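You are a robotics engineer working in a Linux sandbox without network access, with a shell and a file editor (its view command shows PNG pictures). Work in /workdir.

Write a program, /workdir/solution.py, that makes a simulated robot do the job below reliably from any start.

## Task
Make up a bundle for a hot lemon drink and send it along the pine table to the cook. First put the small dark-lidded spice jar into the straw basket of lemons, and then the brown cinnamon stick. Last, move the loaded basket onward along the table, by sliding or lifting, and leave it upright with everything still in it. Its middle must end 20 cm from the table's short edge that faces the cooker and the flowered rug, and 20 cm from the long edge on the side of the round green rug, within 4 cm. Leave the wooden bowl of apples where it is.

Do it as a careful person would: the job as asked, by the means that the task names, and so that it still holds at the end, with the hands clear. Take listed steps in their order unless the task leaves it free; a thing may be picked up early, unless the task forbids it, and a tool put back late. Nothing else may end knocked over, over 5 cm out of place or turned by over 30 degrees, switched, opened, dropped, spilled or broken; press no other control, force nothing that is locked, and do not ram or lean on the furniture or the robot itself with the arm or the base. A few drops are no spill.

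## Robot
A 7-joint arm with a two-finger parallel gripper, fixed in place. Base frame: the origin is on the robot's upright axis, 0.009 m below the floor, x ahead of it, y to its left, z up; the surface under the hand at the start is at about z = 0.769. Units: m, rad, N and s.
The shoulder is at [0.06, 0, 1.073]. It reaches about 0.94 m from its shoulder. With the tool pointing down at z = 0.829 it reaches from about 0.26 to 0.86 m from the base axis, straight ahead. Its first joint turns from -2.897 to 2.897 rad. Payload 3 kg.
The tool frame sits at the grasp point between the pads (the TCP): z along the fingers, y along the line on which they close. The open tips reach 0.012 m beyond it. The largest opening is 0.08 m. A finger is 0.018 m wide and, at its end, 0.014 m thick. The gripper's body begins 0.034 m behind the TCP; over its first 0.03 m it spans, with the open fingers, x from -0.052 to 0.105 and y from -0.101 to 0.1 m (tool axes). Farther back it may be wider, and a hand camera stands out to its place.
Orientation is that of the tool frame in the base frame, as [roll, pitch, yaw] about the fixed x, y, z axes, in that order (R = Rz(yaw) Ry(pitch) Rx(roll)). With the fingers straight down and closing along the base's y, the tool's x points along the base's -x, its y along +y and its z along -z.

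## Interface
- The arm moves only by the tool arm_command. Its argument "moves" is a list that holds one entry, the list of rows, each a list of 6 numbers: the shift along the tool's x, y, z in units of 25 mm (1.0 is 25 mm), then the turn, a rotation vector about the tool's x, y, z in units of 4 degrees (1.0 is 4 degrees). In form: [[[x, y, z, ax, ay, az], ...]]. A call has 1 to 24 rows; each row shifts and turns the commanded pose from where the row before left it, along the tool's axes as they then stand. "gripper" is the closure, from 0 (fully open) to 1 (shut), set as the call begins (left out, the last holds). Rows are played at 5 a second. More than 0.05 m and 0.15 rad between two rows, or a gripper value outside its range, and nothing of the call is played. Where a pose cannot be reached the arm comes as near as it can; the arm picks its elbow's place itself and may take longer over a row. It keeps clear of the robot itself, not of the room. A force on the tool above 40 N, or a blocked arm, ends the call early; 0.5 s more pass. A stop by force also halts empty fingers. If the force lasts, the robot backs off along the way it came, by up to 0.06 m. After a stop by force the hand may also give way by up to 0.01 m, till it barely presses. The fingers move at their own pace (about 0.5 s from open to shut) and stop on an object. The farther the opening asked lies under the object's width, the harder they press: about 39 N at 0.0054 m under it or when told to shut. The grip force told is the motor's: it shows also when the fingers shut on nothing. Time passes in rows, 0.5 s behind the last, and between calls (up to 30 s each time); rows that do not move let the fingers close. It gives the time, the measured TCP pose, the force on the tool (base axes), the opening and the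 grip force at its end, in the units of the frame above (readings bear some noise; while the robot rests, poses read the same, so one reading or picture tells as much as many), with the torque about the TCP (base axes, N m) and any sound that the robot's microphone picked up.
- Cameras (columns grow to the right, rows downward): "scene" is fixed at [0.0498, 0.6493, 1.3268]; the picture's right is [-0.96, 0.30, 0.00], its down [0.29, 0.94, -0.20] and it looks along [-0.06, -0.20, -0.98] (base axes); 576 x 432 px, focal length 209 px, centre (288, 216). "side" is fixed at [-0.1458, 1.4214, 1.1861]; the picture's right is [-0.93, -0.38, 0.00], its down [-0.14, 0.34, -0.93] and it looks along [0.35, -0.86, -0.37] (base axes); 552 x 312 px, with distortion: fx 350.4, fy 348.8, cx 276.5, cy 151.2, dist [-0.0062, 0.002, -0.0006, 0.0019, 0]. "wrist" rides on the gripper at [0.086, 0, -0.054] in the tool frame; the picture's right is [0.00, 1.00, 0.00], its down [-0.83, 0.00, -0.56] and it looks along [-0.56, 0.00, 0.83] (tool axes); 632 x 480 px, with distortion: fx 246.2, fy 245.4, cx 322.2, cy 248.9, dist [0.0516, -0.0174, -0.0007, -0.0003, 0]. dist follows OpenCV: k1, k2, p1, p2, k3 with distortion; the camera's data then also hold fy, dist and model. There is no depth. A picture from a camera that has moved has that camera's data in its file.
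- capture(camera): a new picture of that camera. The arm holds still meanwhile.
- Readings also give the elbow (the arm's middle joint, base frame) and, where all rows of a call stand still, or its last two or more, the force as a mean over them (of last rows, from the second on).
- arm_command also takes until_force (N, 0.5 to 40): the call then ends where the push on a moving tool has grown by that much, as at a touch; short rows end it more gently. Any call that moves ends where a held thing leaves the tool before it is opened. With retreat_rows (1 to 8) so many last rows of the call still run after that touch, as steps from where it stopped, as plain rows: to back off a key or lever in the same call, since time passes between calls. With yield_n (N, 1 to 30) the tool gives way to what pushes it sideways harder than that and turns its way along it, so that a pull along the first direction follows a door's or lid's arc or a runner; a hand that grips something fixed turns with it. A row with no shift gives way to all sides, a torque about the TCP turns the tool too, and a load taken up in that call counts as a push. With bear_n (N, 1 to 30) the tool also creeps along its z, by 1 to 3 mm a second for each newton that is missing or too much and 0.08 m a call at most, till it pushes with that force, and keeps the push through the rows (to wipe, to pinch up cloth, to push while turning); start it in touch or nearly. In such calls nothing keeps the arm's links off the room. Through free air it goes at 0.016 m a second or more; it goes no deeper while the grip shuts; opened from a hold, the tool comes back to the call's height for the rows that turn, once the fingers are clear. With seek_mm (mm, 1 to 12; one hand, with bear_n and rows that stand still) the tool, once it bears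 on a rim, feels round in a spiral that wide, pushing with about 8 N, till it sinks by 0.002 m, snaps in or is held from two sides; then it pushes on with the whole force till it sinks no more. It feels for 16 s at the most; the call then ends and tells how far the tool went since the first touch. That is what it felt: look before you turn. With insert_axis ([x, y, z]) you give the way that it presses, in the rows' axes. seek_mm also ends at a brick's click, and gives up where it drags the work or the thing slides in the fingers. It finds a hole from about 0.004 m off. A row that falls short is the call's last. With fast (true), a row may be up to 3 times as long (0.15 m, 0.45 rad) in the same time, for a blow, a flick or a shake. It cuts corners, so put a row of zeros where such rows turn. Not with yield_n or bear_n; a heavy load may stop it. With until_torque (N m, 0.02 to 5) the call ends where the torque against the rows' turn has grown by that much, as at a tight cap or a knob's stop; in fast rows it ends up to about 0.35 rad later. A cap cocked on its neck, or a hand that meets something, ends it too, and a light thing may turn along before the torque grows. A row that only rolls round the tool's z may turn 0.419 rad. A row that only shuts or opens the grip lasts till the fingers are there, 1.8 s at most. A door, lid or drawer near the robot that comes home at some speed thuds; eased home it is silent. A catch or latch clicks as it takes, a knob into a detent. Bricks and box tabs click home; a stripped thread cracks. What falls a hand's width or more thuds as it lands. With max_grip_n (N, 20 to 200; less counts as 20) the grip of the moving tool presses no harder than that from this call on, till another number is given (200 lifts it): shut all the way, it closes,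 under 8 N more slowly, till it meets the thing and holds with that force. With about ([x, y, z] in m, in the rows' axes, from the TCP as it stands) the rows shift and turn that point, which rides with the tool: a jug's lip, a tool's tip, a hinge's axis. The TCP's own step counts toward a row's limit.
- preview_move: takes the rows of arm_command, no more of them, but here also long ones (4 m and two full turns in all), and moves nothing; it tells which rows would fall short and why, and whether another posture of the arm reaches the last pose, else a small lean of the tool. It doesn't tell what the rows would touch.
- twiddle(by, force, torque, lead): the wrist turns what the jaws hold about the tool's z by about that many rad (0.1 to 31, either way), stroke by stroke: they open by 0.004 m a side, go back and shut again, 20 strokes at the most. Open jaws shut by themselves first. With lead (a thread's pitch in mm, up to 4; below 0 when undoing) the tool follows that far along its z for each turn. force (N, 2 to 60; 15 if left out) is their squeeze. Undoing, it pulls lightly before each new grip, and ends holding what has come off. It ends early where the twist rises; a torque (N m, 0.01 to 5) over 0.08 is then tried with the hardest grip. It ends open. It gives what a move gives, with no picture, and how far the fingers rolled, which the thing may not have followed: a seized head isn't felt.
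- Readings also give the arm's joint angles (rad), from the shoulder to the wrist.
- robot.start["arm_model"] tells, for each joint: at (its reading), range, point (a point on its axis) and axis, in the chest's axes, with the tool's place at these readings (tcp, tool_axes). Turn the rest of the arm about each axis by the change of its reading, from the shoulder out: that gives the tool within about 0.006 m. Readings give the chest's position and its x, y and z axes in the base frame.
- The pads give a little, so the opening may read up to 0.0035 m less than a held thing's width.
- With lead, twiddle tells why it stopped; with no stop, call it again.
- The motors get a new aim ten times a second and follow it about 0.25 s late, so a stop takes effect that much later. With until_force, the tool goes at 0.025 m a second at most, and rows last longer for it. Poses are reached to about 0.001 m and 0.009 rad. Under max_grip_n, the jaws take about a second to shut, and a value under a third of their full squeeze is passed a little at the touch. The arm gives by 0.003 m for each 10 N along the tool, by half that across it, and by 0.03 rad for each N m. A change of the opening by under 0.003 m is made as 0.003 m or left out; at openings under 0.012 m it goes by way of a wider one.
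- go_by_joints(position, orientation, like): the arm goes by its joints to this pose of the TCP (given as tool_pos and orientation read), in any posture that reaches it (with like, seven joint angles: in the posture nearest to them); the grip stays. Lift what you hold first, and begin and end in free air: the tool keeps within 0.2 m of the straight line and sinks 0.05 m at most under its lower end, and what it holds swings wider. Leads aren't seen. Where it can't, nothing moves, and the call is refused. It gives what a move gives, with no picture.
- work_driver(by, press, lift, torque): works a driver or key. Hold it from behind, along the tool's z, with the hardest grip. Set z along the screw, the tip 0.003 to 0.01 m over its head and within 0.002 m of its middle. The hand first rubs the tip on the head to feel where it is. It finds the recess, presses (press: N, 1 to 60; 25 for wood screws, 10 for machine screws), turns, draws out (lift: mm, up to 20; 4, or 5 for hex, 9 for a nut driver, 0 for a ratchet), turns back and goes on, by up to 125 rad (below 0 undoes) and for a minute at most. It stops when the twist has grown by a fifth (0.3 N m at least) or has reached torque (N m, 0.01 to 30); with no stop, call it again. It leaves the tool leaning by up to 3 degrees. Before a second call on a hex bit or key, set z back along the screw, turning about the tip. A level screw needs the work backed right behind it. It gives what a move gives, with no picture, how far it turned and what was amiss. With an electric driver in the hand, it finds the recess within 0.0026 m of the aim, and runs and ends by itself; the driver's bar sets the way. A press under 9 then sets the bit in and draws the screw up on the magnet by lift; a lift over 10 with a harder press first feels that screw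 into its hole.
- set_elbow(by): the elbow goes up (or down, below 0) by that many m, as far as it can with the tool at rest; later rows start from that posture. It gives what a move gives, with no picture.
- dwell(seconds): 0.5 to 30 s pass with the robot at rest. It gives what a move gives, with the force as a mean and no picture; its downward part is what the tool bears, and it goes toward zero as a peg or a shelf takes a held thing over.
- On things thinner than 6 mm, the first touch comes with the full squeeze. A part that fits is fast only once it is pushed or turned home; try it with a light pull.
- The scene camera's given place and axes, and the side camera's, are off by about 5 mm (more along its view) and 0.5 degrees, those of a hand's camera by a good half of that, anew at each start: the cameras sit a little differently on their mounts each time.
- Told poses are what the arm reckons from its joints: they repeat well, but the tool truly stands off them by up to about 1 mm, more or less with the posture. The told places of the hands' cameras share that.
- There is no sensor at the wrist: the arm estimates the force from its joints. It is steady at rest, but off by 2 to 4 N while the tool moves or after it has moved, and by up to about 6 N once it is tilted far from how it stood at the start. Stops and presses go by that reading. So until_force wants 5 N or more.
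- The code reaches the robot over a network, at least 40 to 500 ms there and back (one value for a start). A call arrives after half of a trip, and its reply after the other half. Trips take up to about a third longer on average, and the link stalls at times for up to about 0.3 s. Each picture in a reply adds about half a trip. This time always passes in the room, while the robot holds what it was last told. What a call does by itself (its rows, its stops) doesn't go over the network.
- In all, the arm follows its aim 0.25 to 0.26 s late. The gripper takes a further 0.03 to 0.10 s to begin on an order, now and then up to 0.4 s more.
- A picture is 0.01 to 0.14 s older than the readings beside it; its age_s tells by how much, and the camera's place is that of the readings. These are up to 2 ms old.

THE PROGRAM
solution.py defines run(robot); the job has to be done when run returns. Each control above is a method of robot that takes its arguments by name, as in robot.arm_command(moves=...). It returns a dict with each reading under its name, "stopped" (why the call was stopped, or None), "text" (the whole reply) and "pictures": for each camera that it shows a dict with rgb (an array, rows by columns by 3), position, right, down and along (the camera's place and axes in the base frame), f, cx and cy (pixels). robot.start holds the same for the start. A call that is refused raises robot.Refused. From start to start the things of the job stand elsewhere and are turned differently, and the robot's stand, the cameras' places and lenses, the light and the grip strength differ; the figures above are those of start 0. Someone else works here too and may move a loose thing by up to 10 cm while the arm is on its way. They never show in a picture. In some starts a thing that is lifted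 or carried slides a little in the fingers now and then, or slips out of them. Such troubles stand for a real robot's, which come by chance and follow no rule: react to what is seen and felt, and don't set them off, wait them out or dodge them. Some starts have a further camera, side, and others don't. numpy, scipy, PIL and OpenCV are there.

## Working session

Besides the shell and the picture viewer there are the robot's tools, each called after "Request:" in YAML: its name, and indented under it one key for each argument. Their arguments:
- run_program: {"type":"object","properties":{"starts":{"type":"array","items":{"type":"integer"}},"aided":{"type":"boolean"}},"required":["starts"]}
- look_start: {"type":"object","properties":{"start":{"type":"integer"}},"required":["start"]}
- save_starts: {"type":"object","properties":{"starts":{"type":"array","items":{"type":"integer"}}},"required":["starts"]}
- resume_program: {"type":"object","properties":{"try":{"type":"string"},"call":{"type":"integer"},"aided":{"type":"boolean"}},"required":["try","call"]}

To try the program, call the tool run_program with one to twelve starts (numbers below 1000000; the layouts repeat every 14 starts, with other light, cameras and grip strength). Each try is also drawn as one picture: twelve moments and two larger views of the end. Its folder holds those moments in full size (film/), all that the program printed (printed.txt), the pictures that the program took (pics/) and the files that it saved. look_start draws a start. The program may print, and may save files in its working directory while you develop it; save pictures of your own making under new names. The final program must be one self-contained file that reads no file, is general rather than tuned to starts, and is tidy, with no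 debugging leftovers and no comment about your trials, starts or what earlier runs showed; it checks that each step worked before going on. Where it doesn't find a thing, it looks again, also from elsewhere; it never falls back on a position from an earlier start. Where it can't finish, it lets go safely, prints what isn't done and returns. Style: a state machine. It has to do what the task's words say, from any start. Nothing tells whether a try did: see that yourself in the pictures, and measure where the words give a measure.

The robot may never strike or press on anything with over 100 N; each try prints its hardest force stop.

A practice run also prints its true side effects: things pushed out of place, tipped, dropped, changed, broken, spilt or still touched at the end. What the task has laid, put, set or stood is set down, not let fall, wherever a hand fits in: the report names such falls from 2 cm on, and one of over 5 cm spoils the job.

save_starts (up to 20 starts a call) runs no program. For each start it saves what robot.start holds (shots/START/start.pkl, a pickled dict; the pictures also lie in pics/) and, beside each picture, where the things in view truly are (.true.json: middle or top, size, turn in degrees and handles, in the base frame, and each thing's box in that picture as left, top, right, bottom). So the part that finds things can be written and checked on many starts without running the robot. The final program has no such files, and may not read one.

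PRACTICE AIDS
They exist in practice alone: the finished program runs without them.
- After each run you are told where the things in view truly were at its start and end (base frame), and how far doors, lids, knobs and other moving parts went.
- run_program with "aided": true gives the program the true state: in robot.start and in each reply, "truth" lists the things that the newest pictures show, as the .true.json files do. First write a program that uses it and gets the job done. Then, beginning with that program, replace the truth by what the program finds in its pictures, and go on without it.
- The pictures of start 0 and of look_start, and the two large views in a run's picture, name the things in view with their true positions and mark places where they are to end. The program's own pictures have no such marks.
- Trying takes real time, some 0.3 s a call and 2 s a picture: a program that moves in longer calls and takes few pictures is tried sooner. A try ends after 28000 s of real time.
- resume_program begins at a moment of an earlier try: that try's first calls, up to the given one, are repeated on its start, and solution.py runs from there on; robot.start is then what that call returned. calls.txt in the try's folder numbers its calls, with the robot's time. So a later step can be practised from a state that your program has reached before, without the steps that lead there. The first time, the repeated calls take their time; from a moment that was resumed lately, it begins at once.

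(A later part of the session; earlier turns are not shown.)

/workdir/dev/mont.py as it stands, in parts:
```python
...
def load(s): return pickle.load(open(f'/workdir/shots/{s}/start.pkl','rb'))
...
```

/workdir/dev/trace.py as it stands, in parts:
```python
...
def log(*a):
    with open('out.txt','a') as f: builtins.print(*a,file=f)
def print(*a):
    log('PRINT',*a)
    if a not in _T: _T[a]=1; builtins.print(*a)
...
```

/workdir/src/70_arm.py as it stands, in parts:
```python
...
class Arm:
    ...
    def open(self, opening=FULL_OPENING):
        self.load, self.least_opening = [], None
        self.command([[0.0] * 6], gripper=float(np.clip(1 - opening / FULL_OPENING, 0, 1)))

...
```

```bash
cd /workdir && cat src/00_head.py src/10_geometry.py src/12_bodies.py src/15_hand.py src/60_plans.py
```

```text
"""Put the spice jar and the cinnamon stick into the lemon basket, then slide it to the cook.

The program is a state machine (class Job). Things are measured with the wrist camera,
looked at again before each touch, and checked after each step. Units: m, rad, N.
"""

import contextlib
import itertools
from collections import Counter
from dataclasses import dataclass, field, replace
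from enum import Enum, auto
from functools import partial

import cv2
import numpy as np
from scipy import ndimage
from scipy.spatial.transform import Rotation

# The task.
GOAL_INSET = 0.20
GOAL_TOLERANCE = 0.04

# Rough sizes of the things; their heights count from the table top.
ROUGH_TABLE_Z = 0.765
BASKET_RADIUS = 0.12
RIM_HEIGHT = 0.047
RIM_WIDTH = 0.014
BASKET_FLOOR = 0.005
LEMON_RADIUS = 0.028
LEMON_MIDDLE = 0.033
LEMON_TOP = 0.063
BOWL_RADIUS = 0.135
BOWL_RIM = 0.088
BOWL_TOP = 0.105
JAR_RADIUS = 0.022
JAR_LENGTH = 0.085
LID_RADIUS = 0.0205
LID_DEPTH = 0.015
STICK_RADIUS = 0.006
STICK_LENGTHS = (0.070, 0.096)

# The robot.
SHOULDER = np.array([0.06, 0.0, 1.073])
UPPER_ARM = 0.3266
FOREARM = 0.3928
FOREARM_KINK = 0.212
WRIST_OFFSET = 0.088
HAND_LENGTH = 0.207
ARM_GIVE = 0.0003
FULL_OPENING = 0.08
TIP = 0.0123
PADS_MIDDLE = np.array([0.0026, 0.0, 0.0025])
PADS_APART = 0.088
PAD_GREY = 72

# How the work is done; heights are those of the grasp point over the table top.
SURVEY_Z = 1.25
FAR_LOOK = 0.36
CLOSE_LOOK = 0.20
TRAVEL_HEIGHT = 0.16
GAUGE_LOOK = 0.11
JAR_GRIP = 0.018
UPRIGHT_TILT = 0.35
STICK_GRIP = 0.014
STICK_HEIGHT = 0.0155
STICK_RELEASE = 0.018
RIM_OPENING = 0.027
RIM_LEAN = np.radians(18)
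RAKE_STROKE = 0.07
RAKE_GAP = 0.028
RAKE_LEANS = (0.1, 0.3, 0.44, 0.65, 0.85)
TOUCH_FORCE = 7
SOFT_GRIP = 20
FIRM_GRIP = 200

# Lengths of a row of motion, which lasts 0.2 s.
BRISK = 0.04
STEADY = 0.025
SLOW = 0.014
GUARDED = 0.005
CREEPING = 0.002


class Mishap(Exception):
    """A step went wrong; the job takes stock and goes on."""


class Stuck(Exception):
    """The job can't be finished."""


# ------------------------------------------------------------------ geometry

UP = np.array([0.0, 0.0, 1.0])


def unit(angle):
    return np.stack([np.cos(angle), np.sin(angle)], axis=-1)


CIRCLE = unit(np.linspace(0, 2 * np.pi, 48, endpoint=False))


def left_of(vector):
    return np.array([-vector[1], vector[0]])


def heading(vector):
    return float(np.arctan2(vector[1], vector[0]))


def wrap(angle, period=2 * np.pi):
    return (angle + period / 2) % period - period / 2


def length(vectors):
    return np.linalg.norm(vectors, axis=-1)


def at(xy, z):
    """Points with the given x, y and height."""
    xy = np.asarray(xy, float)[..., :2]
    return np.concatenate([xy, np.broadcast_to(z, xy.shape[:-1])[..., None]], axis=-1)


def outside(first, second):
    """The distance from a body, given the distances beyond two of its faces; below 0 within."""
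    corner = np.hypot(np.maximum(first, 0), np.maximum(second, 0))
    return corner + np.minimum(np.maximum(first, second), 0)


def blur(image, sigma):
    return cv2.GaussianBlur(np.asarray(image, np.float32), (0, 0), sigma)


def masked_blur(image, valid, sigma):
    return blur(image * valid, sigma) / np.maximum(blur(valid, sigma), 1e-3)


class Grid:
    """A square raster on a level plane; its first index runs along `angle`."""

    def __init__(self, centre, half, step, angle=0.0):
        self.centre, self.step = np.array(centre[:2], float), step
        self.middle = int(round(half / step))
        self.axes = np.array([unit(angle), left_of(unit(angle))])
        self.xy = self.point(np.moveaxis(np.indices((2 * self.middle + 1,) * 2), 0, -1))

    def point(self, index):
        return self.centre + (np.asarray(index) - self.middle) * self.step @ self.axes

    def read(self, values, xy):
        index = (xy - self.centre) @ self.axes.T / self.step + self.middle
        flat = ndimage.map_coordinates(values, index.reshape(-1, 2).T, order=1, mode="nearest")
        return flat.reshape(index.shape[:-1])


@dataclass
class Rod:
    """A cylinder: the stick, or the jar with its axis toward the lid."""

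    middle: np.ndarray
    axis: np.ndarray
    span: float
    radius: float

    @property
    def centre(self):
        return self.middle[:2]

    @property
    def tilt(self):
        return float(np.arccos(np.clip(self.axis[2], -1, 1)))

    def from_end(self, distance):
        return self.middle + (self.span / 2 - distance) * self.axis

    def reversed(self):
        return replace(self, axis=-self.axis)

    def corners(self, grow=0.0):
        first = at(left_of(unit(heading(self.axis))), 0)
        ring = (self.radius + grow) * CIRCLE @ [first, np.cross(self.axis, first)]
        return np.concatenate([self.from_end(-grow) + ring, self.from_end(self.span + grow) + ring])

    def distance(self, points):
        along = (points - self.middle) @ self.axis
        aside = length(points - self.middle - along[..., None] * self.axis)
        return outside(abs(along) - self.span / 2, aside - self.radius)


@dataclass
class Dish:
    """A round vessel on the table at height z, taken as solid up to the top of its load."""

    centre: np.ndarray
    z: float
    radius: float
    foot: float
    rim: float
    top: float

    def corners(self, grow=0.0):
        rings = ((self.foot, 0), (self.radius, self.rim), (0.75 * self.radius, self.top))
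        return np.concatenate([at(self.centre + (radius + grow) * CIRCLE, self.z + height)
                               for radius, height in rings])

    def radius_at(self, height):
        return self.foot + (self.radius - self.foot) * np.clip(height / self.rim, 0, 1) ** 0.7

    def distance(self, points):
        height, aside = points[..., 2] - self.z, length(points[..., :2] - self.centre)
        return np.minimum(outside(height - self.rim, aside - self.radius_at(height)),
                          outside(height - self.top, aside - 0.75 * self.radius))


# ------------------------------------------------------------------ the hand


def bearing(xy):
    """The direction in which the arm reaches out to a point."""
    return heading(xy[:2] - SHOULDER[:2])


@dataclass
class Pose:
    """A pose of the tool. Fingers down, its camera looks toward `yaw`; `lean` then tips it."""

    position: np.ndarray
    yaw: float
    lean: np.ndarray = field(default_factory=lambda: np.zeros(2))

    @classmethod
    def from_reading(cls, reading):
        matrix = Rotation.from_euler("xyz", reading["orientation"]).as_matrix()
        back = -matrix[:, 2]
        lean = unit(heading(back)) * np.arctan2(length(back[:2]), back[2])
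        upright = Rotation.from_rotvec(-at(left_of(lean), 0)).apply(matrix[:, 0])
        return cls(np.array(reading["tool_pos"], float), heading(-upright), lean)

    @property
    def matrix(self):
        turn = Rotation.from_rotvec(at(left_of(self.lean), 0)) * Rotation.from_rotvec(self.yaw * UP)
        return turn.as_matrix() * [-1, 1, -1]

    @property
    def twist(self):
        """The wrist's turn from the middle of its range."""
        return wrap(self.yaw - bearing(self.position) - np.pi / 4)

    def place(self, points):
        """Points given in the tool's axes, in the base frame."""
        return self.position + np.asarray(points) @ self.matrix.T

    def shifted(self, by):
        return Pose(self.position + by, self.yaw, self.lean)

    def at_height(self, z):
        return Pose(at(self.position, z), self.yaw, self.lean)

    def backed(self, distance):
        return self.shifted(-distance * self.matrix[:, 2])

    def turn_to(self, other):
        """The change of yaw on the way to another pose that keeps the wrist within its range."""
        return other.twist - self.twist + wrap(bearing(other.position) - bearing(self.position))

    def angle_to(self, other):
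        return abs(self.turn_to(other)) + length(other.lean - self.lean)

    def toward(self, other, share):
        return Pose(self.position + share * (other.position - self.position),
                    self.yaw + share * self.turn_to(other),
                    self.lean + share * (other.lean - self.lean))

    def in_reach(self):
        """An estimate from the arm's lengths and its wrist's ranges, with the elbow straight up."""
        root = self.backed(HAND_LENGTH).position - SHOULDER
        pitch = self.lean @ unit(heading(root))
        wrist = np.array([length(root[:2]), root[2]]) + WRIST_OFFSET * unit(np.pi - pitch)
        stretch, leaning = length(wrist), length(self.lean) > 0.05
        if not (0.205 if leaning else 0.17) < stretch < 0.708 or abs(self.twist) > 2.6:
            return False
        corner = np.arccos((FOREARM**2 + stretch**2 - UPPER_ARM**2) / (2 * FOREARM * stretch))
        bend = heading(wrist) - corner - FOREARM_KINK + np.pi / 2 + pitch
        return bend > 0.05 or not leaning


def box(xs, ys, zs):
    """Points that fill a box, some 12 mm apart."""
    ticks = [np.linspace(a, b, 2 + int(abs(b - a) / 0.012)) for a, b in (xs, ys, zs)]
    return np.array(list(itertools.product(*ticks)))


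def finger(side, opening, grow=0.0):
    """Points on one finger, in the tool's axes."""
    inner, half = opening / 2 - grow, 0.009 + grow
    return np.array([[x, side * (inner + share * (thick + 2 * grow)), z]
                     for z, thick in ((TIP + grow, 0.014), (0.0, 0.015), (-0.012, 0.018),
                                      (-0.024, 0.026), (-0.04, 0.027))
                     for x in (-half, 0, half) for share in (0, 0.5, 1)])


PALM = box((-0.021, 0.021), (-0.101, 0.101), (-0.055, -0.036))
HAND = np.concatenate([
    PALM,
    box((-0.031, 0.031), (-0.103, 0.103), (-0.1, -0.06)),
    box((-0.054, -0.03), (-0.02, 0.02), (-0.1, -0.055)),
    box((0.068, 0.107), (-0.018, 0.018), (-0.08, -0.04)),
    box((-0.045, 0.045), (-0.07, 0.07), (-0.13, -0.11)),
])


# ------------------------------------------------------------------ plans


def clearance(pose, opening, bodies):
    """How near the hand comes to the bodies on the last of its way into a pose."""
    parts = np.concatenate([HAND, finger(-1, opening), finger(1, opening)])
    points = np.concatenate([pose.backed(back).place(parts) for back in (0, 0.04, 0.08)])
    return min(body.distance(points).min() for body in bodies)


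def ranked(options, bodies):
    """Of (cost, pose, opening), the grasps that are in reach and clear of the bodies, best first."""
    rated = [(clearance(pose, opening, bodies), cost, pose, opening)
             for cost, pose, opening in options if pose.in_reach()]
    rated.sort(key=lambda each: each[1] - min(each[0], 0.012))
    return [(pose, opening) for gap, _, pose, opening in rated if gap > 0.004]


def open_spot(table, bodies):
    """A handy place on the table, as far as may be from its edges and from the bodies."""
    spots = table.grid(0.02).xy.reshape(-1, 2)
    spots = spots[abs(length(spots - SHOULDER[:2]) - 0.53) < 0.09]
    gaps = [body.distance(at(spots, table.z + 0.02)) for body in bodies]
    return spots[np.min([1.3 * table.margin(spots), *gaps], axis=0).argmax()]


def route(start, goal, table, bowl, width):
    """Points that lead to the goal, `width` clear of the bowl and on the robot's side of it."""

    def from_far_side(point):
        return (heading(point - bowl.centre) - table.angle) % (2 * np.pi)

    keep, step = min(bowl.radius + width, length(goal - bowl.centre)), 0.98 * STEADY
    points = [start]
    while length(goal - points[-1]) > STEADY and len(points) < 80:
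        point = points[-1] + step * unit(heading(goal - points[-1]))
        if length(point - bowl.centre) < keep:
            angle = from_far_side(points[-1])
            angle += np.clip(from_far_side(goal) - angle, -step / keep, step / keep)
            point = bowl.centre + keep * unit(table.angle + angle)
        points.append(point)
    return points[1:] + [goal]


def jar_grasps(jar, table):
    """Grasps of the standing jar, from above."""
    position = at(jar.centre, table.z + JAR_LENGTH - JAR_GRIP)
    if jar.from_end(JAR_GRIP)[2] > position[2] + 0.01:
        position = jar.from_end(JAR_GRIP)
    return [(0.002 * abs(turn) + cost, Pose(position, bearing(position) + turn), opening)
            for turn in np.radians(np.arange(-90, 181, 15))
            for cost, opening in ((0.0, FULL_OPENING), (0.004, 0.064))]


def fallen_jar_grasps(jar):
    """Grasps across the fallen jar. The more the hand leans to the lid, the better."""
    yaw = heading(jar.axis)
    leaning = Pose(jar.from_end(JAR_GRIP), yaw, min(jar.tilt, np.radians(50)) * unit(yaw))
    level = [Pose(jar.middle + 0.004 * UP, yaw + turn) for turn in (0, np.pi)]
    return [(cost - 0.2 * opening, pose, opening) for opening in (0.076, 0.06)
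            for cost, pose in zip((0.0, 0.02, 0.02), [leaning, *level])]


def jar_rests(jar, grasp, spot):
    """Poses that stand the held jar on a point or, from a level grasp, lay it crosswise."""
    if grasp.lean.any():
        return [Pose(spot + (JAR_LENGTH - JAR_GRIP) * UP, yaw,
                     (length(grasp.lean) - jar.tilt) * unit(yaw))
                for yaw in bearing(spot) + np.radians([150, 120, 180, -100])]
    yaw = bearing(spot) + grasp.yaw - heading(jar.axis)
    return [Pose(spot + (JAR_RADIUS + 0.004) * UP, yaw + turn) for turn in (1.3, -1.3)]


def stick_grasps(stick, table):
    """Grasps near an end, with the rest of the stick ahead. Shutting lines up a skew one."""
    options = []
    for rod, skew in itertools.product((stick, stick.reversed()), (0, 0.3, -0.3, 0.6, -0.6)):
        point = rod.from_end(STICK_GRIP + 0.005 * abs(skew))
        pose = Pose(point + (STICK_HEIGHT - STICK_RADIUS) * UP, heading(-rod.axis) + skew)
        cost = 0.012 * abs(skew) + 0.0005 * abs(pose.twist) + 0.002 * (table.margin(point[:2]) < 0.02)
        options.append((cost, pose, 0.036 + 0.02 * abs(skew)))
    return options


def rake_holds(rod, lean):
    """Fingertips round the end of a lying thing or behind it: their place, way and opening."""
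    for each, skew in itertools.product((rod, rod.reversed()), (0, 0.2, -0.2, 0.4, -0.4)):
        yield each.from_end(0.012)[:2], unit(heading(each.axis) + skew), 2 * rod.radius + RAKE_GAP
    slack = (0.014 + rod.radius + (rod.radius - 0.01) * np.sin(lean)) / np.cos(lean) - rod.radius
    for way in CIRCLE[::2]:
        along, across = abs(way @ rod.axis[:2]), abs(way @ left_of(rod.axis)) + 1e-6
        half = min(rod.span / 2, (0.016 + rod.radius * along) / across)
        back = half * along + rod.radius * across + slack
        yield rod.centre - back * way, way, RAKE_GAP * (1 - along) ** 2


def rake_poses(rod, table, vessels):
    """Poses that can draw a lying thing into the open; each leans the way that it draws."""
    options = []
    for lean, flip in itertools.product(RAKE_LEANS, (0, np.pi)):
        z = table.z + 0.004 + 0.009 * np.sin(lean)
        for tips, way, opening in rake_holds(rod, lean):
            pose = Pose(at(tips, z), heading(way) + flip, lean * way).backed(TIP)
            spot = at(rod.centre + RAKE_STROKE * way, table.z + 0.04)
            room = min(table.margin(spot[:2]), *(each.distance(spot) for each in vessels))
            if room > 0.03 and pose.place(HAND)[:, 2].min() > table.z + 0.008:
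                options.append((0.01 * lean - 0.3 * room - 0.2 * opening, pose, opening))
    return options


def stick_berths(basket, bowl, span):
    """The roomiest poses that lay the stick on the basket's floor, and the room that each has."""
    ahead = np.linspace(0.003 - STICK_GRIP, span - STICK_GRIP - 0.003, 12)
    shape = np.array([[x, 0, STICK_RADIUS] for x in ahead]
                     + [[x, y, 0] for x in (-0.009, 0, 0.009) for y in (-0.021, 0.021)])
    spots = Grid(basket.centre, basket.foot, 0.002).xy.reshape(-1, 2)
    spots = spots[np.argsort(-basket.room(spots))[:1500]]
    z = basket.z + BASKET_FLOOR + STICK_HEIGHT
    poses, rooms = [], []
    for yaw in np.radians(np.arange(0, 360, 4)):
        outline = shape[:, :2] @ [unit(yaw), left_of(unit(yaw))]
        room = (basket.room(spots[:, None] + outline) - shape[:, 2]).min(axis=1)
        best = Pose(at(spots[room.argmax()], z), yaw)
        if best.in_reach() and clearance(best, STICK_RELEASE, [bowl]) > 0.015:
            order = np.argsort(-room)[:250]
            poses += [Pose(at(spots[i], z), yaw) for i in order]
            rooms += list(room[order])
    if not poses:
        raise Mishap("the hand can't get into the basket")
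    order = np.argsort(rooms)[::-1][:6000]
    return [poses[i] for i in order], np.array(rooms)[order]


def gaps_to_jar(poses, span, places):
    """Per berth and place of the standing jar, the gap from the jar to the stick or the hand."""
    offsets = places - np.array([pose.position[:2] for pose in poses])[:, None]
    ways = unit(np.array([pose.yaw for pose in poses]))[:, None]
    ahead = (offsets * ways).sum(axis=-1)
    aside = length(offsets - ahead[..., None] * ways)
    blocks = ((-STICK_GRIP, span - STICK_GRIP, STICK_RADIUS), (-0.028, 0.028, 0.103),
              (-0.107, 0.053, 0.02))
    return np.min([outside(np.maximum(back - ahead, ahead - front), aside - half)
                   for back, front, half in blocks], axis=0) - JAR_RADIUS


def plan_jar(basket, bowl, span):
    """Where to stand the jar so that the stick fits in too, and the least gap that this leaves."""
    places = Grid(basket.centre, basket.foot, 0.002).xy.reshape(-1, 2)
    room = basket.room(places) - JAR_RADIUS
    order = np.argsort(-room)[:max(1, min(500, (room > 0.002).sum()))]
    poses, rooms = stick_berths(basket, bowl, span)
    gaps = np.minimum(gaps_to_jar(poses, span, places[order]), rooms[:, None]).max(axis=0)
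    gaps = np.minimum(gaps, room[order])
    return places[order][gaps.argmax()], gaps.max()


def plan_stick(basket, bowl, span, jar):
    """The pose that lays the stick beside the jar. A lemon may be brushed, the jar may not."""
    poses, rooms = stick_berths(basket, bowl, span)
    places = np.array([jar.from_end(back)[:2] for back in np.linspace(0.01, jar.span - 0.01, 5)])
    gaps = gaps_to_jar(poses, span, places).min(axis=1)
    DEBUG.append(np.minimum(rooms, np.minimum(gaps, 5 * gaps - 0.012)).max())
    return poses[np.minimum(rooms, np.minimum(gaps, 5 * gaps - 0.012)).argmax()]


def spreading_poses(basket):
    """Poses for the shut fingers between two lemons, the widest gap first."""
    ways = CIRCLE[np.argsort(-basket.room(basket.centre + 0.62 * basket.radius * CIRCLE))]
    return [Pose(at(basket.centre + 0.69 * basket.radius * way, basket.z + LEMON_MIDDLE),
                 heading(-way)) for way in ways
            if basket.from_lemons(basket.centre + 0.69 * basket.radius * way) > 0.008]


def rim_grips(basket, bowl, jar, path, last_grip):
    """Grips on the rim between two lemons, each with the poses that it can slide through.

    A pinch turns the basket square to the fingers, which shifts it a little. So a grip from the
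    same side as the last one is the most exact.
    """
    rated, z = [], basket.z + RIM_HEIGHT - 0.003
    for way, side in itertools.product(CIRCLE, (-np.pi / 2, np.pi / 2)):
        rim = basket.centre + 0.92 * basket.radius * way
        pose = Pose(at(rim, z), heading(way) + side, RIM_LEAN * way)
        room = basket.from_lemons(rim - 0.026 * way + np.outer([-0.009, 0.009], left_of(way))).min()
        if room < -0.002 or clearance(pose, RIM_OPENING, [bowl, jar]) < 0.006:
            continue
        slide = list(itertools.takewhile(
            lambda each: each.in_reach() and bowl.distance(each.place(HAND)).min() > 0.012,
            (pose.shifted(at(point - basket.centre, 0)) for point in path)))
        if slide and pose.in_reach():
            worth = len(slide) / len(path) + 40 * min(room, 0.006) + 2 * room
            same = last_grip is not None and np.allclose(pose.lean, last_grip.lean)
            rated.append((worth + 0.15 * same - 0.02 * abs(pose.twist), pose, slide))
    return [each[1:] for each in sorted(rated, key=lambda each: -each[0])]
```

```bash
cd /workdir && cat src/70_arm.py src/50_stick.py src/40_jar.py src/45_basket.py
```

```text
# ------------------------------------------------------------------ the arm


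class Arm:
    """Moves, grips and pictures. `load` holds the corners of a held thing in the tool's axes."""

    def __init__(self, robot):
        self.robot, self.reading = robot, robot.start
        self.mount = Mount()
        self.load, self.least_opening = [], None
        self.cramped = False

    @property
    def pose(self):
        return Pose.from_reading(self.reading)

    @property
    def opening(self):
        return self.reading["opening"]

    def call(self, control, **arguments):
        try:
            return control(**arguments)
        except self.robot.Refused as refusal:
            raise Mishap(f"the robot refused ({refusal})") from refusal

    def shot(self):
        reply = self.call(self.robot.capture, camera="wrist")
        return reply["pictures"]["wrist"], self.pose, self.opening

    def view(self):
        return View(*self.shot(), self.mount, self.load)

    def steps(self, goals, step, turn=0.13):
        """Poses that lead from here through the goals, no more than a step and a turn apart."""
        poses = [self.pose]
        for goal in goals:
            start = poses[-1]
            distance = length(goal.position - start.position)
            count = 1 + int(max(distance / step, start.angle_to(goal) / turn))
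            poses += [start.toward(goal, (i + 1) / count) for i in range(count)]
        return poses[1:]

    def rows(self, poses):
        return [np.concatenate([
            (after.position - before.position) @ before.matrix / 0.025,
            Rotation.from_matrix(before.matrix.T @ after.matrix).as_rotvec() / np.radians(4),
        ]).tolist() for before, after in zip([self.pose, *poses], poses)]

    def reaches(self, goals):
        """Whether the robot itself expects to get through these poses."""
        try:
            reply = self.robot.preview_move(moves=[self.rows(self.steps(goals, 0.15, 0.6))])
        except self.robot.Refused:
            return False
        return "every row is in reach" in reply["text"]

    def command(self, rows, **options):
        """Play rows. True if a touch that was asked for ended them."""
        self.reading = self.call(self.robot.arm_command, moves=[rows], **options)
        stopped = self.reading["stopped"] or ""
        if self.least_opening and ("left the tool" in stopped or self.opening < self.least_opening):
            self.load, self.least_opening = [], None
            raise Mishap("the thing slipped out of the fingers")
        if stopped and "as was asked" not in stopped:
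            raise Mishap(stopped)
        return bool(stopped)

    def follow(self, goals, step=BRISK, **options):
        """Go through the poses. True if a touch that was asked for came first."""
        repeated = False
        while goals:
            poses = self.steps(goals, step)
            leg, goals = poses[:24], poses[24:]
            slack = 0.01 + 0.02 * length(leg[-1].position - self.pose.position)
            if self.command(self.rows(leg), **options):
                return True
            miss = length(leg[-1].position - self.pose.position)
            if miss > slack or self.pose.angle_to(leg[-1]) > 0.15:
                if repeated or miss > 0.04:
                    self.cramped = True
                    raise Mishap("the arm fell short of its aim")
                goals, repeated = [leg[-1], *goals], True
        return False

    def uncramp(self, yaw):
        """From high over the table, go by the joints into an easy posture that faces this way."""
        pose = Pose(at(SHOULDER[:2] + 0.45 * unit(yaw), SURVEY_Z), yaw)
        self.cramped = False
        self.reading = self.call(
            self.robot.go_by_joints, position=pose.position.tolist(),
            orientation=Rotation.from_matrix(pose.matrix).as_euler("xyz").tolist(),
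            like=[yaw, -0.2, 0.0, 2.0, 0.0, 1.3, 0.0])

    def feel(self, goal, step=GUARDED):
        """Go gently to a pose. True if something stops the hand twice in the same place."""
        touched = None
        for _ in range(4):
            if touched:
                self.follow([touched.backed(0.004)])
            if not self.follow([goal], CREEPING if touched else step, until_force=TOUCH_FORCE):
                return False
            if touched and length(touched.position - self.pose.position) < 0.002:
                break
            touched = self.pose
        return True

    def open(self, opening=FULL_OPENING):
        self.load, self.least_opening = [], None
        self.command([[0.0] * 6], gripper=float(np.clip(1 - opening / FULL_OPENING, 0, 1)))

    def shut(self, force, widths, thing=None):
        """Close gently, squeeze, and make sure that the fingers hold something of the right width."""
        before = self.opening
        self.command([[0.0] * 6] * 2, gripper=1.0, max_grip_n=SOFT_GRIP)
        if force > SOFT_GRIP:
            self.command([[0.0] * 6] * 2, gripper=1.0, max_grip_n=force)
        if not widths[0] < self.opening < widths[1]:
            self.open(before)
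            raise Mishap("the fingers didn't shut on the thing")
        self.least_opening = 0.5 * self.opening
        self.load = [(thing.corners() - self.pose.position) @ self.pose.matrix] if thing else []


# ------------------------------------------------------------------ the stick


def brownness(rgb):
    return redness(rgb) - 0.5 * lightness(rgb)


def ridges(values, valid, grid, half, flank, least):
    """The narrow bars that stand out most from their flanks: contrast, middle and angle."""
    filling = masked_blur(values, valid, 0.02 / grid.step)
    values = blur(np.where(valid, values, filling), 0.14 * flank / grid.step)

    def shifted(image, by):
        return np.roll(image, np.round(grid.axes @ by / grid.step).astype(int), axis=(0, 1))

    scores = []
    for way in CIRCLE[:len(CIRCLE) // 2]:
        aside = flank * left_of(way)
        ridge = (values - np.maximum(shifted(values, aside), shifted(values, -aside))) * valid
        scores.append(sum(shifted(ridge, along * way) for along in np.linspace(-half, half, 7)) / 7)
    best, bars = np.max(scores, axis=0), []
    while len(bars) < 6 and best.max() > least:
        cell = np.unravel_index(best.argmax(), best.shape)
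        way = CIRCLE[np.argmax([score[cell] for score in scores])]
        bars.append((best[cell], grid.xy[cell], heading(way)))
        best[length(grid.xy - grid.xy[cell]) < 0.05] = 0
    return bars


def fit_stick(view, middle, angle, z):
    """The level stick near a rough middle and angle, with a score for how real it looks."""
    grid = Grid(middle, 0.075, 0.0005, angle)
    rgb, valid = view.flatten(grid, z)
    colour = np.dstack([lightness(rgb), 2 * redness(rgb), 2 * blueness(rgb)])
    sides = length(ndimage.gaussian_filter(colour, (4, 1, 0), order=(0, 1, 0))) * valid
    lines = [(middle + aside * grid.axes[1], unit(angle + turn), radius)
             for aside in np.linspace(-0.007, 0.007, 21) for turn in np.linspace(-0.3, 0.3, 35)
             for radius in (0.0055, 0.0063, 0.0071)]
    run = np.linspace(-0.028, 0.028, 24)[:, None]
    edges = np.array([[point + run * way + side * radius * left_of(way) for side in (-1, 1)]
                      for point, way, radius in lines])
    strengths = grid.read(sides, edges)
    best = np.sqrt(strengths).sum(axis=(1, 2)).argmax()
    middle, way, _ = lines[best]

    # Along the axis, the ends are where the colour leaves the stick's own.
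    run = np.arange(-0.07, 0.07, grid.step)
    band = middle + run[:, None] * way + np.linspace(-0.003, 0.003, 7)[:, None, None] * left_of(way)
    profile = np.stack([grid.read(colour[..., i], band) for i in range(3)], axis=-1)
    unlike = length(profile - np.median(profile[:, abs(run) < 0.025], axis=1, keepdims=True))
    rise = ndimage.gaussian_filter1d(np.minimum(unlike.mean(axis=0), 1), 2, order=1)
    spans = run - run[:, None]
    fitting = (spans > STICK_LENGTHS[0]) & (spans < STICK_LENGTHS[1])
    first, last = np.unravel_index(np.where(fitting, rise - rise[:, None], -1).argmax(), spans.shape)
    middle = middle + (run[first] + run[last]) / 2 * way
    slant = abs((middle - view.position[:2]) @ way) / (view.position[2] - z)
    span = spans[first, last] - 1.5 * STICK_RADIUS * slant

    side, end = np.percentile(strengths[best], 30, axis=1).min(), min(-rise[first], rise[last])
    crisp = np.sqrt(side * max(end, 0)) / (view.focal[0] * grid.step)
    blotchy = unlike[:, first + 10:last - 10].mean()
    brown = 0.38 < np.median(profile[:, first:last, 1]) / 2 < 0.85
    return brown * crisp / (1 + 10 * blotchy), Rod(at(middle, z), at(way, 0), span, STICK_RADIUS)


def sticks_on_table(view, table, bodies):
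    """Scores and Rods. Unlike a knot or a shadow, the stick has crisp edges all round."""
    grid, z = table.grid(0.002), table.z + STICK_RADIUS
    rgb, valid = view.flatten(grid, z, bodies)
    valid &= (table.margin(grid.xy) > 0.005) & (length(at(grid.xy, z) - view.position) < 0.7)
    fits = [fit_stick(view, middle, angle, z)
            for _, middle, angle in ridges(brownness(rgb), valid, grid, 0.036, 0.024, 0.18)]
    DEBUG.append(sorted(f[0] for f in fits)[::-1][:2])
    return [(score, rod) for score, rod in fits if score > 0.09 and grid.read(valid * 1.0, rod.centre) > 0.9]


def sticks_over_basket(view, basket):
    """Scores and Rods. In the basket, the stick is the only thing that is redder than straw."""
    grid, z = Grid(basket.centre, basket.radius + 0.05, 0.0015), basket.z + LEMON_MIDDLE
    rgb, valid = view.flatten(grid, z)
    valid &= length(grid.xy - basket.centre) < basket.radius
    if valid.mean() < 0.2:
        return []
    red = np.maximum(redness(rgb), np.percentile(redness(rgb[valid]), 70))
    DEBUG.append([r[0] for r in ridges(red, valid, grid, 0.013, 0.016, 0.02)[:1]])
    return [(score, fit_stick(view, middle, angle, z)[1])
            for score, middle, angle in ridges(red, valid, grid, 0.013, 0.016, 0.16)[:1]]


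def best_sightings(views, sight, within):
    """The views and Rods that agree with the best of all sightings, which comes first."""
    seen = sorted([(score, view, rod) for view in views for score, rod in sight(view)],
                  key=lambda each: -each[0])
    return [(view, rod) for _, view, rod in seen if length(rod.middle - seen[0][2].middle) < within]


def find_stick(views, table, basket, others):
    """The stick, or None. Over the basket, its height comes from two views."""
    seen = best_sightings(views, lambda view: sticks_on_table(view, table, [basket, *others]), 0.006)
    if seen:
        return replace(seen[0][1], middle=np.mean([rod.middle for _, rod in seen], axis=0))
    seen = best_sightings(views, lambda view: sticks_over_basket(view, basket), 0.04)
    if len(seen) > 1:
        point, _ = crossing([(view, view.project(rod.middle)) for view, rod in seen])
        height = np.clip(point[2] - table.z, STICK_RADIUS, LEMON_TOP)
        return replace(seen[0][1], middle=at(point, table.z + height))
    return seen[0][1] if seen else None


def stick_stays(view, table, stick):
    """Whether the view shows a dark brown bar all along where the stick was found."""
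    grid = Grid(stick.centre, 0.06, 0.001)
    rgb, valid = view.flatten(grid, stick.middle[2])
    brown = blur(np.where(valid & (table.margin(grid.xy) > 0.004), brownness(rgb), np.nan), 0.7)
    line = stick.centre + np.linspace(-0.42, 0.42, 9)[:, None] * stick.span * stick.axis[:2]
    contrast = grid.read(brown, line) - np.nanmedian(brown)
    DEBUG.append(contrast)
    return (contrast > 0.17).sum() >= 3 and not (contrast < 0.1).any()


# ------------------------------------------------------------------ the jar


def patch_over_table(view, table, test):
    """The largest patch of a colour and of a jar's size that shows whole over the table."""
    inner = ndimage.binary_erosion(view.clear)
    for patch in patches(tidy(test(blur(view.rgb, 0.8)) & view.clear, 3), 30):
        spot = view.spot(centroid(patch), table.z + 0.06)
        area = patch.sum() * ((spot - view.position) @ view.axes[2] / view.focal[0]) ** 2
        if table.margin(spot[:2]) > -0.03 and 4e-4 < area < 0.01 and inner[patch].all():
            return ndimage.binary_fill_holes(ndimage.binary_dilation(patch))
    return None


def sight(views, table, test):
    """Where two or more views agree on such a patch, and each of them with its patch."""
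    sightings = [(view, patch_over_table(view, table, test)) for view in views]
    sightings = [(view, patch) for view, patch in sightings if patch is not None]
    if len(sightings) > 1:
        point, miss = crossing([(view, centroid(patch)) for view, patch in sightings])
        if miss < 0.025 * length(point - views[0].position) and -0.02 < point[2] - table.z < 0.14:
            return point, sightings
    return None, []


def overlap(sightings, corners):
    """From 0 to 1, how well the patches match the outlines of a body."""
    outlines = [(view.outline(corners), patch) for view, patch in sightings]
    return np.mean([(body & patch).sum() / (body | patch).sum() for body, patch in outlines])


def coloured(view, corners, test):
    """The share of a body's outline that has a colour."""
    outline = view.outline(corners) & view.clear
    return test(view.rgb[outline]).sum() / max(outline.sum(), 1)


def lid_of(jar):
    return Rod(jar.from_end(LID_DEPTH / 2), jar.axis, LID_DEPTH, LID_RADIUS).corners(-0.001)


def find_jar_by_lid(views, table):
    """The jar if it stands upright, else None."""
    lid, sightings = sight(views, table, is_lid)
    if lid is None or lid[2] - table.z < 0.8 * JAR_LENGTH:
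        return None
    jar = Rod(lid - (JAR_LENGTH - LID_DEPTH) / 2 * UP, UP, JAR_LENGTH, JAR_RADIUS)
    DEBUG.append(overlap(sightings, lid_of(jar)))
    return jar if overlap(sightings, lid_of(jar)) > 0.55 else None


def fit_jar_outline(views, table, test):
    """A score and the jar: lying, propped up, or on its head, which is handled as upright."""
    middle, sightings = sight(views, table, test)
    if middle is None:
        return 0.0, None

    def match(jar):
        lid = np.mean([coloured(view, lid_of(jar), partial(is_lid, most=0.02))
                       for view, _ in sightings])
        return overlap(sightings, jar.corners(-0.003)) + 0.2 * (lid if jar.tilt else 0.5)

    def seen_at(height):
        return np.mean([view.spot(centroid(patch), table.z + height)
                        for view, patch in sightings], axis=0)

    poses = [(seen_at(JAR_RADIUS), at(way, 0)) for way in CIRCLE]
    if middle[2] - table.z > JAR_RADIUS + 0.008:
        poses += [(seen_at(0.9 * JAR_LENGTH) - 0.4 * JAR_LENGTH * UP, UP)]
        poses += [(middle, at(np.sin(tilt) * way, np.cos(tilt)))
                  for tilt in np.arange(0.4, 2.1, 0.4) for way in CIRCLE[::3]]
    jar = max((Rod(*pose, JAR_LENGTH, JAR_RADIUS) for pose in poses), key=match)

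    # The clear neck and the lid may be missing from the patch.
    jar = max((replace(each, middle=each.middle + shift * at(each.axis, 0))
               for each in (jar, jar.reversed()) for shift in np.arange(0, 0.02, 0.003)), key=match)
    DEBUG.append(match(jar))
    return match(jar), jar


def find_jar_by_outline(views, table):
    fits = [fit_jar_outline(views, table, partial(is_jar, least=least))
            for least in (0.72, 0.76, 0.8)]
    score, jar = max(fits, key=lambda fit: fit[0])
    return jar if score > 0.73 else None


def find_jar(views, table):
    return find_jar_by_lid(views, table) or find_jar_by_outline(views, table)


def jar_stays(view, table, jar):
    """Whether the view shows the jar where it was found."""
    lying = jar.middle[2] < table.z + 0.4 * JAR_LENGTH
    DEBUG.append(coloured(view, jar.corners(-0.006) if lying else lid_of(jar), is_jar))
    return coloured(view, jar.corners(-0.006) if lying else lid_of(jar), is_jar) > 0.7


# ------------------------------------------------------------------ the basket and the bowl


@dataclass
class Basket(Dish):
    """`free` tells for each cell of `grid` how far the nearest lemon is."""

    grid: Grid = None
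    free: np.ndarray = None

    def from_lemons(self, xy):
        return self.grid.read(self.free, xy)

    def room(self, xy):
        """The radius of the free disc around a point of the basket's floor."""
        return np.minimum(self.from_lemons(xy), self.foot - length(xy - self.centre))

    def holds(self, thing):
        return thing is not None and length(thing.centre - self.centre) < self.foot

    def seats(self, thing):
        """Whether a thing is right down in the basket and not perched on the lemons."""
        return self.holds(thing) and thing.middle[2] < self.z + self.rim + 0.01

    def distance(self, points):
        """To the wall or a lemon; as the lemons give way, they count as a little smaller."""
        height, aside = points[..., 2] - self.z, length(points[..., :2] - self.centre)
        wall = outside(height - self.rim, np.maximum(aside - self.radius_at(height), self.foot - aside))
        lemons = np.hypot(np.maximum(self.from_lemons(points[..., :2]) + LEMON_RADIUS, 0),
                          np.maximum(height - LEMON_MIDDLE, 0)) - 0.8 * LEMON_RADIUS
        return np.minimum(wall, np.maximum(lemons, aside - self.radius))


def densest(views, table, test, height, radius):
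    """The middle of the disc over the table that has most of a colour, or None."""
    grid = table.grid(0.004)
    mask = tidy(vote(views, grid, table.z + height, test) > 0.6, 3) & (table.margin(grid.xy) > 0.04)
    disc = length(Grid([0, 0], radius, grid.step).xy) < radius
    density = blur(cv2.filter2D(mask.astype(np.float32), -1, disc / disc.sum()), 3)
    return grid.xy.reshape(-1, 2)[density.argmax()] if density.max() > 0.12 else None


def fit_ring(grid, radius, steps):
    """The circle of about this radius near the grid's middle that shows the given steps best.

    A step is a map, the offsets from the circle where it is high and low, and its usual size.
    Returns a score up to 1, the centre and the radius.
    """
    centre, radii = grid.centre, radius * np.arange(0.88, 1.12, 0.01)
    for half, pitch in ((0.048, 0.004), (0.004, 0.0008)):
        centres = Grid(centre, half, pitch).xy.reshape(-1, 1, 1, 2)
        score = 0.0
        for values, offsets, size in steps:
            high, low = (grid.read(values, centres + (radii[:, None, None] + offset) * CIRCLE)
                         for offset in offsets)
            score += np.nan_to_num(np.clip(high - low, -size / 4, size), nan=size / 6).mean(axis=-1)
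        i, j = np.unravel_index(score.argmax(), score.shape)
        centre = centres[i, 0, 0]
    return score[i, j] / sum(size for _, _, size in steps), centre, radii[j]


def find_bowl(views, table):
    middle = densest(views, table, is_teak, BOWL_RIM, BOWL_RADIUS)
    if middle is None:
        return None
    grid = Grid(middle, 0.22, 0.002)
    red = redness(blur(overlay(views, grid, table.z + BOWL_RIM), 1.2))
    score, centre, radius = fit_ring(grid, BOWL_RADIUS, [(red, (-0.01, -0.002), 0.5)])
    DEBUG.append(score)
    return Dish(centre, table.z, radius, 0.5 * radius, BOWL_RIM, BOWL_TOP) if score > 0.25 else None


def find_basket(views, table, jar=None):
    """The basket and the gaps between its lemons, or None. What no view shows counts as taken."""
    middle = densest(views, table, is_lemon, LEMON_MIDDLE, 0.85 * BASKET_RADIUS)
    if middle is None:
        return None

    # The rim is paler than the wall within it and less red than the wood around it.
    grid = Grid(middle, 0.21, 0.0015)
    rgb = blur(overlay(views, grid, table.z + RIM_HEIGHT), 1.2)
    pale = lightness(rgb) - 2 * np.maximum(0.5 - blueness(rgb), 0)
    score, centre, radius = fit_ring(grid, BASKET_RADIUS, [
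        (pale, (-0.0025, -0.0135), 0.6), (2 * redness(rgb), (0.009, -0.0025), 0.3)])
    DEBUG.append(score)
    if score < 0.3:
        return None

    grid = Grid(centre, radius + 0.01, 0.001)
    taken = length(grid.xy - centre) < radius - RIM_WIDTH
    hiding = [replace(jar, radius=0.8 * jar.radius)] if jar else []
    for view in views:
        rgb, valid = view.flatten(grid, table.z + LEMON_MIDDLE, hiding)
        taken &= ~tidy(~tidy(is_lemon(rgb) | is_glint(rgb) | ~valid, 5), 11)
    free = ndimage.distance_transform_edt(~taken) - ndimage.distance_transform_edt(taken)
    return Basket(centre, table.z, radius, 0.82 * radius, RIM_HEIGHT, LEMON_TOP,
                  grid, free * grid.step)


def basket_stays(view, table, basket):
    seen = find_basket([view], table)
    return seen is not None and length(seen.centre - basket.centre) < 0.018
```

```bash
cd /workdir && cat dev/stage_nook.py dev/trace.py; ls runs/023_start148; ls dev
```

```text
# ---- staging: drop each thing once near the vessels, to exercise standing up and raking
_stow=Job.stow; _done={}
def _stow2(self,thing,pose,opening):
    name='jar' if thing is self.jar else 'stick'
    if name not in _done:
        rng=np.random.default_rng(int(abs(self.arm.robot.start['tool_pos'][0])*1e4)+len(name))
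        if rng.random()<0.5: way=unit(self.table.angle+np.pi+rng.uniform(-.5,.7)); xy=self.bowl.centre+(self.bowl.radius+rng.uniform(.05,.09)-.02*(name=="stick"))*way
        else: way=unit(self.table.angle+np.pi+rng.uniform(-.5,.7)); xy=self.basket.centre+(self.basket.radius+rng.uniform(.04,.08)-.01*(name=="stick"))*way
        p=Pose(at(xy,self.table.z+.16),heading(-way)+rng.uniform(-1,1)); self.carry(p,thing)
        if name=='jar': self.arm.follow([Pose(p.position+.01*UP,p.yaw,.8*unit(bearing(xy)+rng.uniform(1.4,4.9)))])
        _done[name]=1; print('STAGED drop',name)
        self.arm.open(0.07); self.arm.command([[0.]*6]*4)
        raise Mishap('staged')
    return _stow(self,thing,pose,opening)
Job.stow=_stow2


# ---- development tracing
import builtins, json, time, traceback
DEBUG=[]; _LOG=[]; _T={}
np.set_printoptions(precision=4,suppress=True,linewidth=220)
def log(*a):
    with open('out.txt','a') as f: builtins.print(*a,file=f)
def print(*a):
    log('PRINT',*a)
    if a not in _T: _T[a]=1; builtins.print(*a)
def _s(x):
    if isinstance(x,Rod): return 'Rod(%s h%.0f t%.0f L%.3f)'%(x.middle,np.degrees(heading(x.axis)),np.degrees(x.tilt),x.span)
    if isinstance(x,Dish): return 'Dish(%s r%.3f)'%(x.centre,x.radius)
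    if isinstance(x,Pose): return 'Pose(%s y%.0f tw%.0f l%.0f)'%(x.position,np.degrees(x.yaw),np.degrees(x.twist),np.degrees(length(x.lean)))
    if isinstance(x,(list,tuple)): return '['+', '.join(_s(y) for y in x[:6])+']'
    if isinstance(x,(float,np.floating)): return '%.4g'%x
    return str(x)
def _trace(f,name):
    def g(*a,**k):
        DEBUG.clear(); t=time.process_time(); r=f(*a,**k); log('   ',name,_s(r),_s(DEBUG) if DEBUG else '','%.1fs'%(time.process_time()-t)); return r
    return g
for _n in 'find_mount find_height find_table find_goal find_bowl find_basket find_jar find_stick jar_stays stick_stays plan_jar plan_stick open_spot'.split(): globals()[_n]=_trace(globals()[_n],_n)
for _c,_n in ((Job,'reachable'),(Job,'set_down'),(Arm,'reaches')): setattr(_c,_n,_trace(getattr(_c,_n),_n))
_step=Job.step
def _st(self,state):
    log('STATE',state.name,self.arm.reading['time_s']); return _step(self,state)
Job.step=_st
class _Spy:
    def __init__(s,r): s.r=r; s.start=r.start; s.Refused=r.Refused; s.last=r.start; s.n=0
    def arm_command(s,**k):
        r=s.last=s.r.arm_command(**k); s.n+=1
        log('      #%d'%s.n,len(k['moves'][0]),{a:b for a,b in k.items() if a!='moves'} or '',_s(Pose.from_reading(r)),'F',r['force'],'q',np.round(r['joint angles'],1)[2:6],'o',r['opening'],r['grasp_force'],r['stopped'] or '',r.get('sound') or ''); return r
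    def go_by_joints(s,**k):
        s.n+=1; r=s.last=s.r.go_by_joints(**k); log('      #%d JOINTS'%s.n,_s(Pose.from_reading(r)),r['joint angles'],r['stopped']); return r
    def preview_move(s,**k):
        s.n+=1; r=s.r.preview_move(**k)
        if 'every row' not in r['text']: log('      preview',r['text'][:300].replace('\n',' '))
        return r
    def capture(s,**k):
        r=s.r.capture(**k); s.n+=1; seen=r.get('truth') or []
        _LOG.append(dict(label=str(len(_LOG)),truth=seen,seen=seen,opening=s.last['opening'],p=s.last['tool_pos'],o=s.last['orientation'])); json.dump(_LOG,open('log.json','w'))
        log('      #%d PIC'%s.n,len(_LOG)-1,[(t['name'][:4],t['centre'],t['yaw'],t['tilt']) for t in seen if t['name'][:4] in('clov','stra','cinn')] or ''); return r
_run=run
def run(robot):
    try: _run(_Spy(robot))
    except Exception: log(traceback.format_exc()); raise
calls.txt
film
film.png
log.json
out.txt
pics
printed.txt
solution.py
aided.py
base.py
bp.py
build.sh
colstat.py
data.py
ds.py
events.py
j3.py
legs.py
lem.py
lem2.py
lib.py
lint.py
mont.py
pads.py
plan0.py
quiet.py
show.py
slips.py
stage_drop.py
stage_letgo.py
stage_nook.py
stage_p.py
stage_slide.py
sub.py
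sum.py
t1.py
t2.py
t3.py
t4.py
t5.py
t6.py
t7.py
tb.py
tb2.py
tb3.py
tb4.py
tj.py
tj2.py
tj3.py
tj4.py
tj5.py
tj6.py
tj7.py
tj8.py
tl.py
tp.py
tr.py
tr2.py
trace.py
troute.py
ts.py
ts2.py
ts3.py
ts4.py
ts5.py
ts6.py
ts7.py
ts8.py
v1.py
```

```bash
cd /workdir && python - <<'E'
import json
for s in (148,151):
    L=json.load(open(f'runs/023_start{s}/log.json'))
    last=None
    for i,e in enumerate(L):
        for t in e['truth']:
            if 'bowl' in t['name']:
                if t['centre']!=last: print(s,i,t['centre'],t['yaw']); last=t['centre']
E
grep -n "STATE\|PRINT\|PIC" runs/023_start148/out.txt | cut -c1-150 | sed -n 20,90p
```

```text
148 9 [0.626, -0.367, 0.804] -45.0
148 54 [0.657, -0.344, 0.804] -46.0
151 9 [0.357, 0.698, 0.805] 48.0
151 36 [0.386, 0.708, 0.805] 53.0
58:STATE MAKE_ROOM 46.7
63:      #40 PIC 16 [('clov', [0.351, -0.285, 0.802], -174.0, 0), ('stra', [0.463, -0.58, 0.784], -45.0, 0), ('cinn', [0.206, -0.243, 0.766], -36.0, 0
68:STATE TAKE_STOCK 58.8
72:      #47 PIC 17 [('clov', [0.351, -0.285, 0.802], -174.0, 0), ('stra', [0.463, -0.58, 0.784], -45.0, 0), ('cinn', [0.206, -0.243, 0.766], -36.0, 0
74:      #49 PIC 18 [('clov', [0.351, -0.285, 0.802], -174.0, 0), ('stra', [0.463, -0.58, 0.784], -45.0, 0), ('cinn', [0.206, -0.243, 0.766], -36.0, 0
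79:STATE MAKE_ROOM 66.8
84:      #53 PIC 19 [('clov', [0.351, -0.285, 0.802], -174.0, 0), ('stra', [0.463, -0.58, 0.784], -45.0, 0), ('cinn', [0.206, -0.243, 0.766], -36.0, 0
89:STATE TAKE_STOCK 78.7
93:      #60 PIC 20 [('clov', [0.351, -0.285, 0.802], -174.0, 0), ('stra', [0.461, -0.579, 0.784], -46.0, 0), ('cinn', [0.206, -0.243, 0.766], -36.0, 
95:      #62 PIC 21 [('clov', [0.351, -0.285, 0.802], -174.0, 0), ('stra', [0.461, -0.579, 0.784], -46.0, 0), ('cinn', [0.206, -0.243, 0.766], -36.0, 
100:STATE FIND_JAR 86.2
102:      #64 PIC 22 [('clov', [0.351, -0.285, 0.802], -174.0, 0), ('stra', [0.461, -0.579, 0.784], -46.0, 0), ('cinn', [0.206, -0.243, 0.766], -36.0,
104:      #66 PIC 23 [('clov', [0.351, -0.285, 0.802], -174.0, 0), ('stra', [0.461, -0.579, 0.784], -46.0, 0), ('cinn', [0.206, -0.243, 0.766], -36.0,
106:STATE TAKE_JAR 91.0
110:      #69 PIC 24 [('clov', [0.351, -0.285, 0.802], -174.0, 0), ('stra', [0.461, -0.579, 0.784], -46.0, 0), ('cinn', [0.206, -0.243, 0.766], -36.0,
115:STATE STOW_JAR 99.2
120:PRINT STAGED drop jar
123:PRINT STOW_JAR: staged.
124:STATE RECOVER 108.8
126:STATE TAKE_STOCK 110.2
129:      #81 PIC 25 [('clov', [0.326, -0.478, 0.802], 145.0, 0), ('stra', [0.461, -0.579, 0.784], -46.0, 0), ('cinn', [0.206, -0.243, 0.766], -36.0, 
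131:      #83 PIC 26 [('clov', [0.326, -0.478, 0.802], 145.0, 0), ('stra', [0.461, -0.579, 0.784], -46.0, 0), ('cinn', [0.206, -0.243, 0.766], -36.0, 
136:STATE FIND_JAR 114.4
138:      #85 PIC 27 [('clov', [0.326, -0.478, 0.802], 145.0, 0), ('stra', [0.461, -0.579, 0.784], -46.0, 0), ('cinn', [0.206, -0.243, 0.766], -36.0, 
140:      #87 PIC 28 [('clov', [0.326, -0.478, 0.802], 145.0, 0), ('stra', [0.461, -0.579, 0.784], -46.0, 0), ('cinn', [0.206, -0.243, 0.766], -36.0, 
142:STATE TAKE_JAR 118.9
146:      #90 PIC 29 [('clov', [0.326, -0.478, 0.802], 145.0, 0), ('stra', [0.461, -0.579, 0.784], -46.0, 0), ('cinn', [0.206, -0.243, 0.766], -36.0, 
151:STATE STOW_JAR 127.5
155:      #96 PIC 30 [('clov', [0.47, -0.577, 0.898], 151.0, 0), ('stra', [0.461, -0.579, 0.784], -46.0, 0), ('cinn', [0.206, -0.243, 0.766], -36.0, 0
164:STATE TAKE_STOCK 144.7
167:      #105 PIC 31 [('clov', [0.471, -0.577, 0.807], 151.0, 0), ('stra', [0.461, -0.579, 0.784], -46.0, 0), ('cinn', [0.206, -0.243, 0.766], -36.0,
169:      #107 PIC 32 [('clov', [0.471, -0.577, 0.807], 151.0, 0), ('stra', [0.461, -0.579, 0.784], -46.0, 0), ('cinn', [0.206, -0.243, 0.766], -36.0,
173:STATE FIND_STICK 148.1
175:      #109 PIC 33 [('clov', [0.471, -0.577, 0.807], 151.0, 0), ('stra', [0.461, -0.579, 0.784], -46.0, 0), ('cinn', [0.206, -0.243, 0.766], -36.0,
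177:      #111 PIC 34 [('clov', [0.471, -0.577, 0.807], 151.0, 0), ('stra', [0.461, -0.579, 0.784], -46.0, 0), ('cinn', [0.206, -0.243, 0.766], -36.0,
179:STATE TAKE_STICK 153.5
184:      #115 PIC 35 [('clov', [0.471, -0.577, 0.807], 151.0, 0), ('stra', [0.461, -0.579, 0.784], -46.0, 0), ('cinn', [0.206, -0.243, 0.766], -36.0,
187:      #117 PIC 36 [('clov', [0.471, -0.577, 0.807], 151.0, 0), ('stra', [0.461, -0.579, 0.784], -46.0, 0), ('cinn', [0.206, -0.243, 0.766], -36.0,
190:STATE STOW_STICK 166.2
193:PRINT STOW_STICK: the thing slipped out of the fingers.
194:STATE RECOVER 168.9
196:STATE TAKE_STOCK 170.4
199:      #123 PIC 37 [('clov', [0.471, -0.577, 0.807], 151.0, 0), ('stra', [0.461, -0.579, 0.784], -46.0, 0), ('cinn', [0.226, -0.263, 0.766], -36.0,
201:      #125 PIC 38 [('clov', [0.471, -0.577, 0.807], 151.0, 0), ('stra', [0.461, -0.579, 0.784], -46.0, 0), ('cinn', [0.226, -0.263, 0.766], -36.0,
205:STATE FIND_STICK 176.7
207:      #127 PIC 39 [('clov', [0.471, -0.577, 0.807], 151.0, 0), ('stra', [0.461, -0.579, 0.784], -46.0, 0), ('cinn', [0.226, -0.263, 0.766], -36.0,
209:      #129 PIC 40 [('clov', [0.471, -0.577, 0.807], 151.0, 0), ('stra', [0.461, -0.579, 0.784], -46.0, 0), ('cinn', [0.226, -0.263, 0.766], -36.0,
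211:STATE TAKE_STICK 181.2
216:      #133 PIC 41 [('clov', [0.471, -0.577, 0.807], 151.0, 0), ('stra', [0.461, -0.579, 0.784], -46.0, 0), ('cinn', [0.178, -0.295, 0.766], -36.0,
218:STATE FIND_STICK 190.2
222:      #137 PIC 42 [('clov', [0.471, -0.577, 0.807], 151.0, 0), ('stra', [0.461, -0.579, 0.784], -46.0, 0), ('cinn', [0.178, -0.295, 0.766], -36.0,
224:      #139 PIC 43 [('clov', [0.471, -0.577, 0.807], 151.0, 0), ('stra', [0.461, -0.579, 0.784], -46.0, 0), ('cinn', [0.178, -0.295, 0.766], -36.0,
227:      #141 PIC 44 [('clov', [0.471, -0.577, 0.807], 151.0, 0), ('stra', [0.461, -0.579, 0.784], -46.0, 0), ('cinn', [0.178, -0.295, 0.766], -36.0,
229:      #143 PIC 45 [('clov', [0.471, -0.577, 0.807], 151.0, 0), ('stra', [0.461, -0.579, 0.784], -46.0, 0), ('cinn', [0.178, -0.295, 0.766], -36.0,
231:STATE TAKE_STICK 202.4
236:      #147 PIC 46 [('clov', [0.471, -0.577, 0.807], 151.0, 0), ('stra', [0.461, -0.579, 0.784], -46.0, 0), ('cinn', [0.178, -0.295, 0.766], -36.0,
239:      #149 PIC 47 [('clov', [0.471, -0.577, 0.807], 151.0, 0), ('stra', [0.461, -0.579, 0.784], -46.0, 0), ('cinn', [0.178, -0.295, 0.766], -36.0,
242:STATE STOW_STICK 215.7
246:PRINT STAGED drop stick
249:PRINT STOW_STICK: staged.
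250:STATE RECOVER 226.0
252:STATE TAKE_STOCK 227.4
255:      #158 PIC 48 
257:      #160 PIC 49 
261:STATE FIND_STICK 231.8
263:      #162 PIC 50 
265:      #164 PIC 51 
268:      #166 PIC 52 
270:      #168 PIC 53 
272:STATE TAKE_STICK 241.1
282:STATE FIND_STICK 261.1
```

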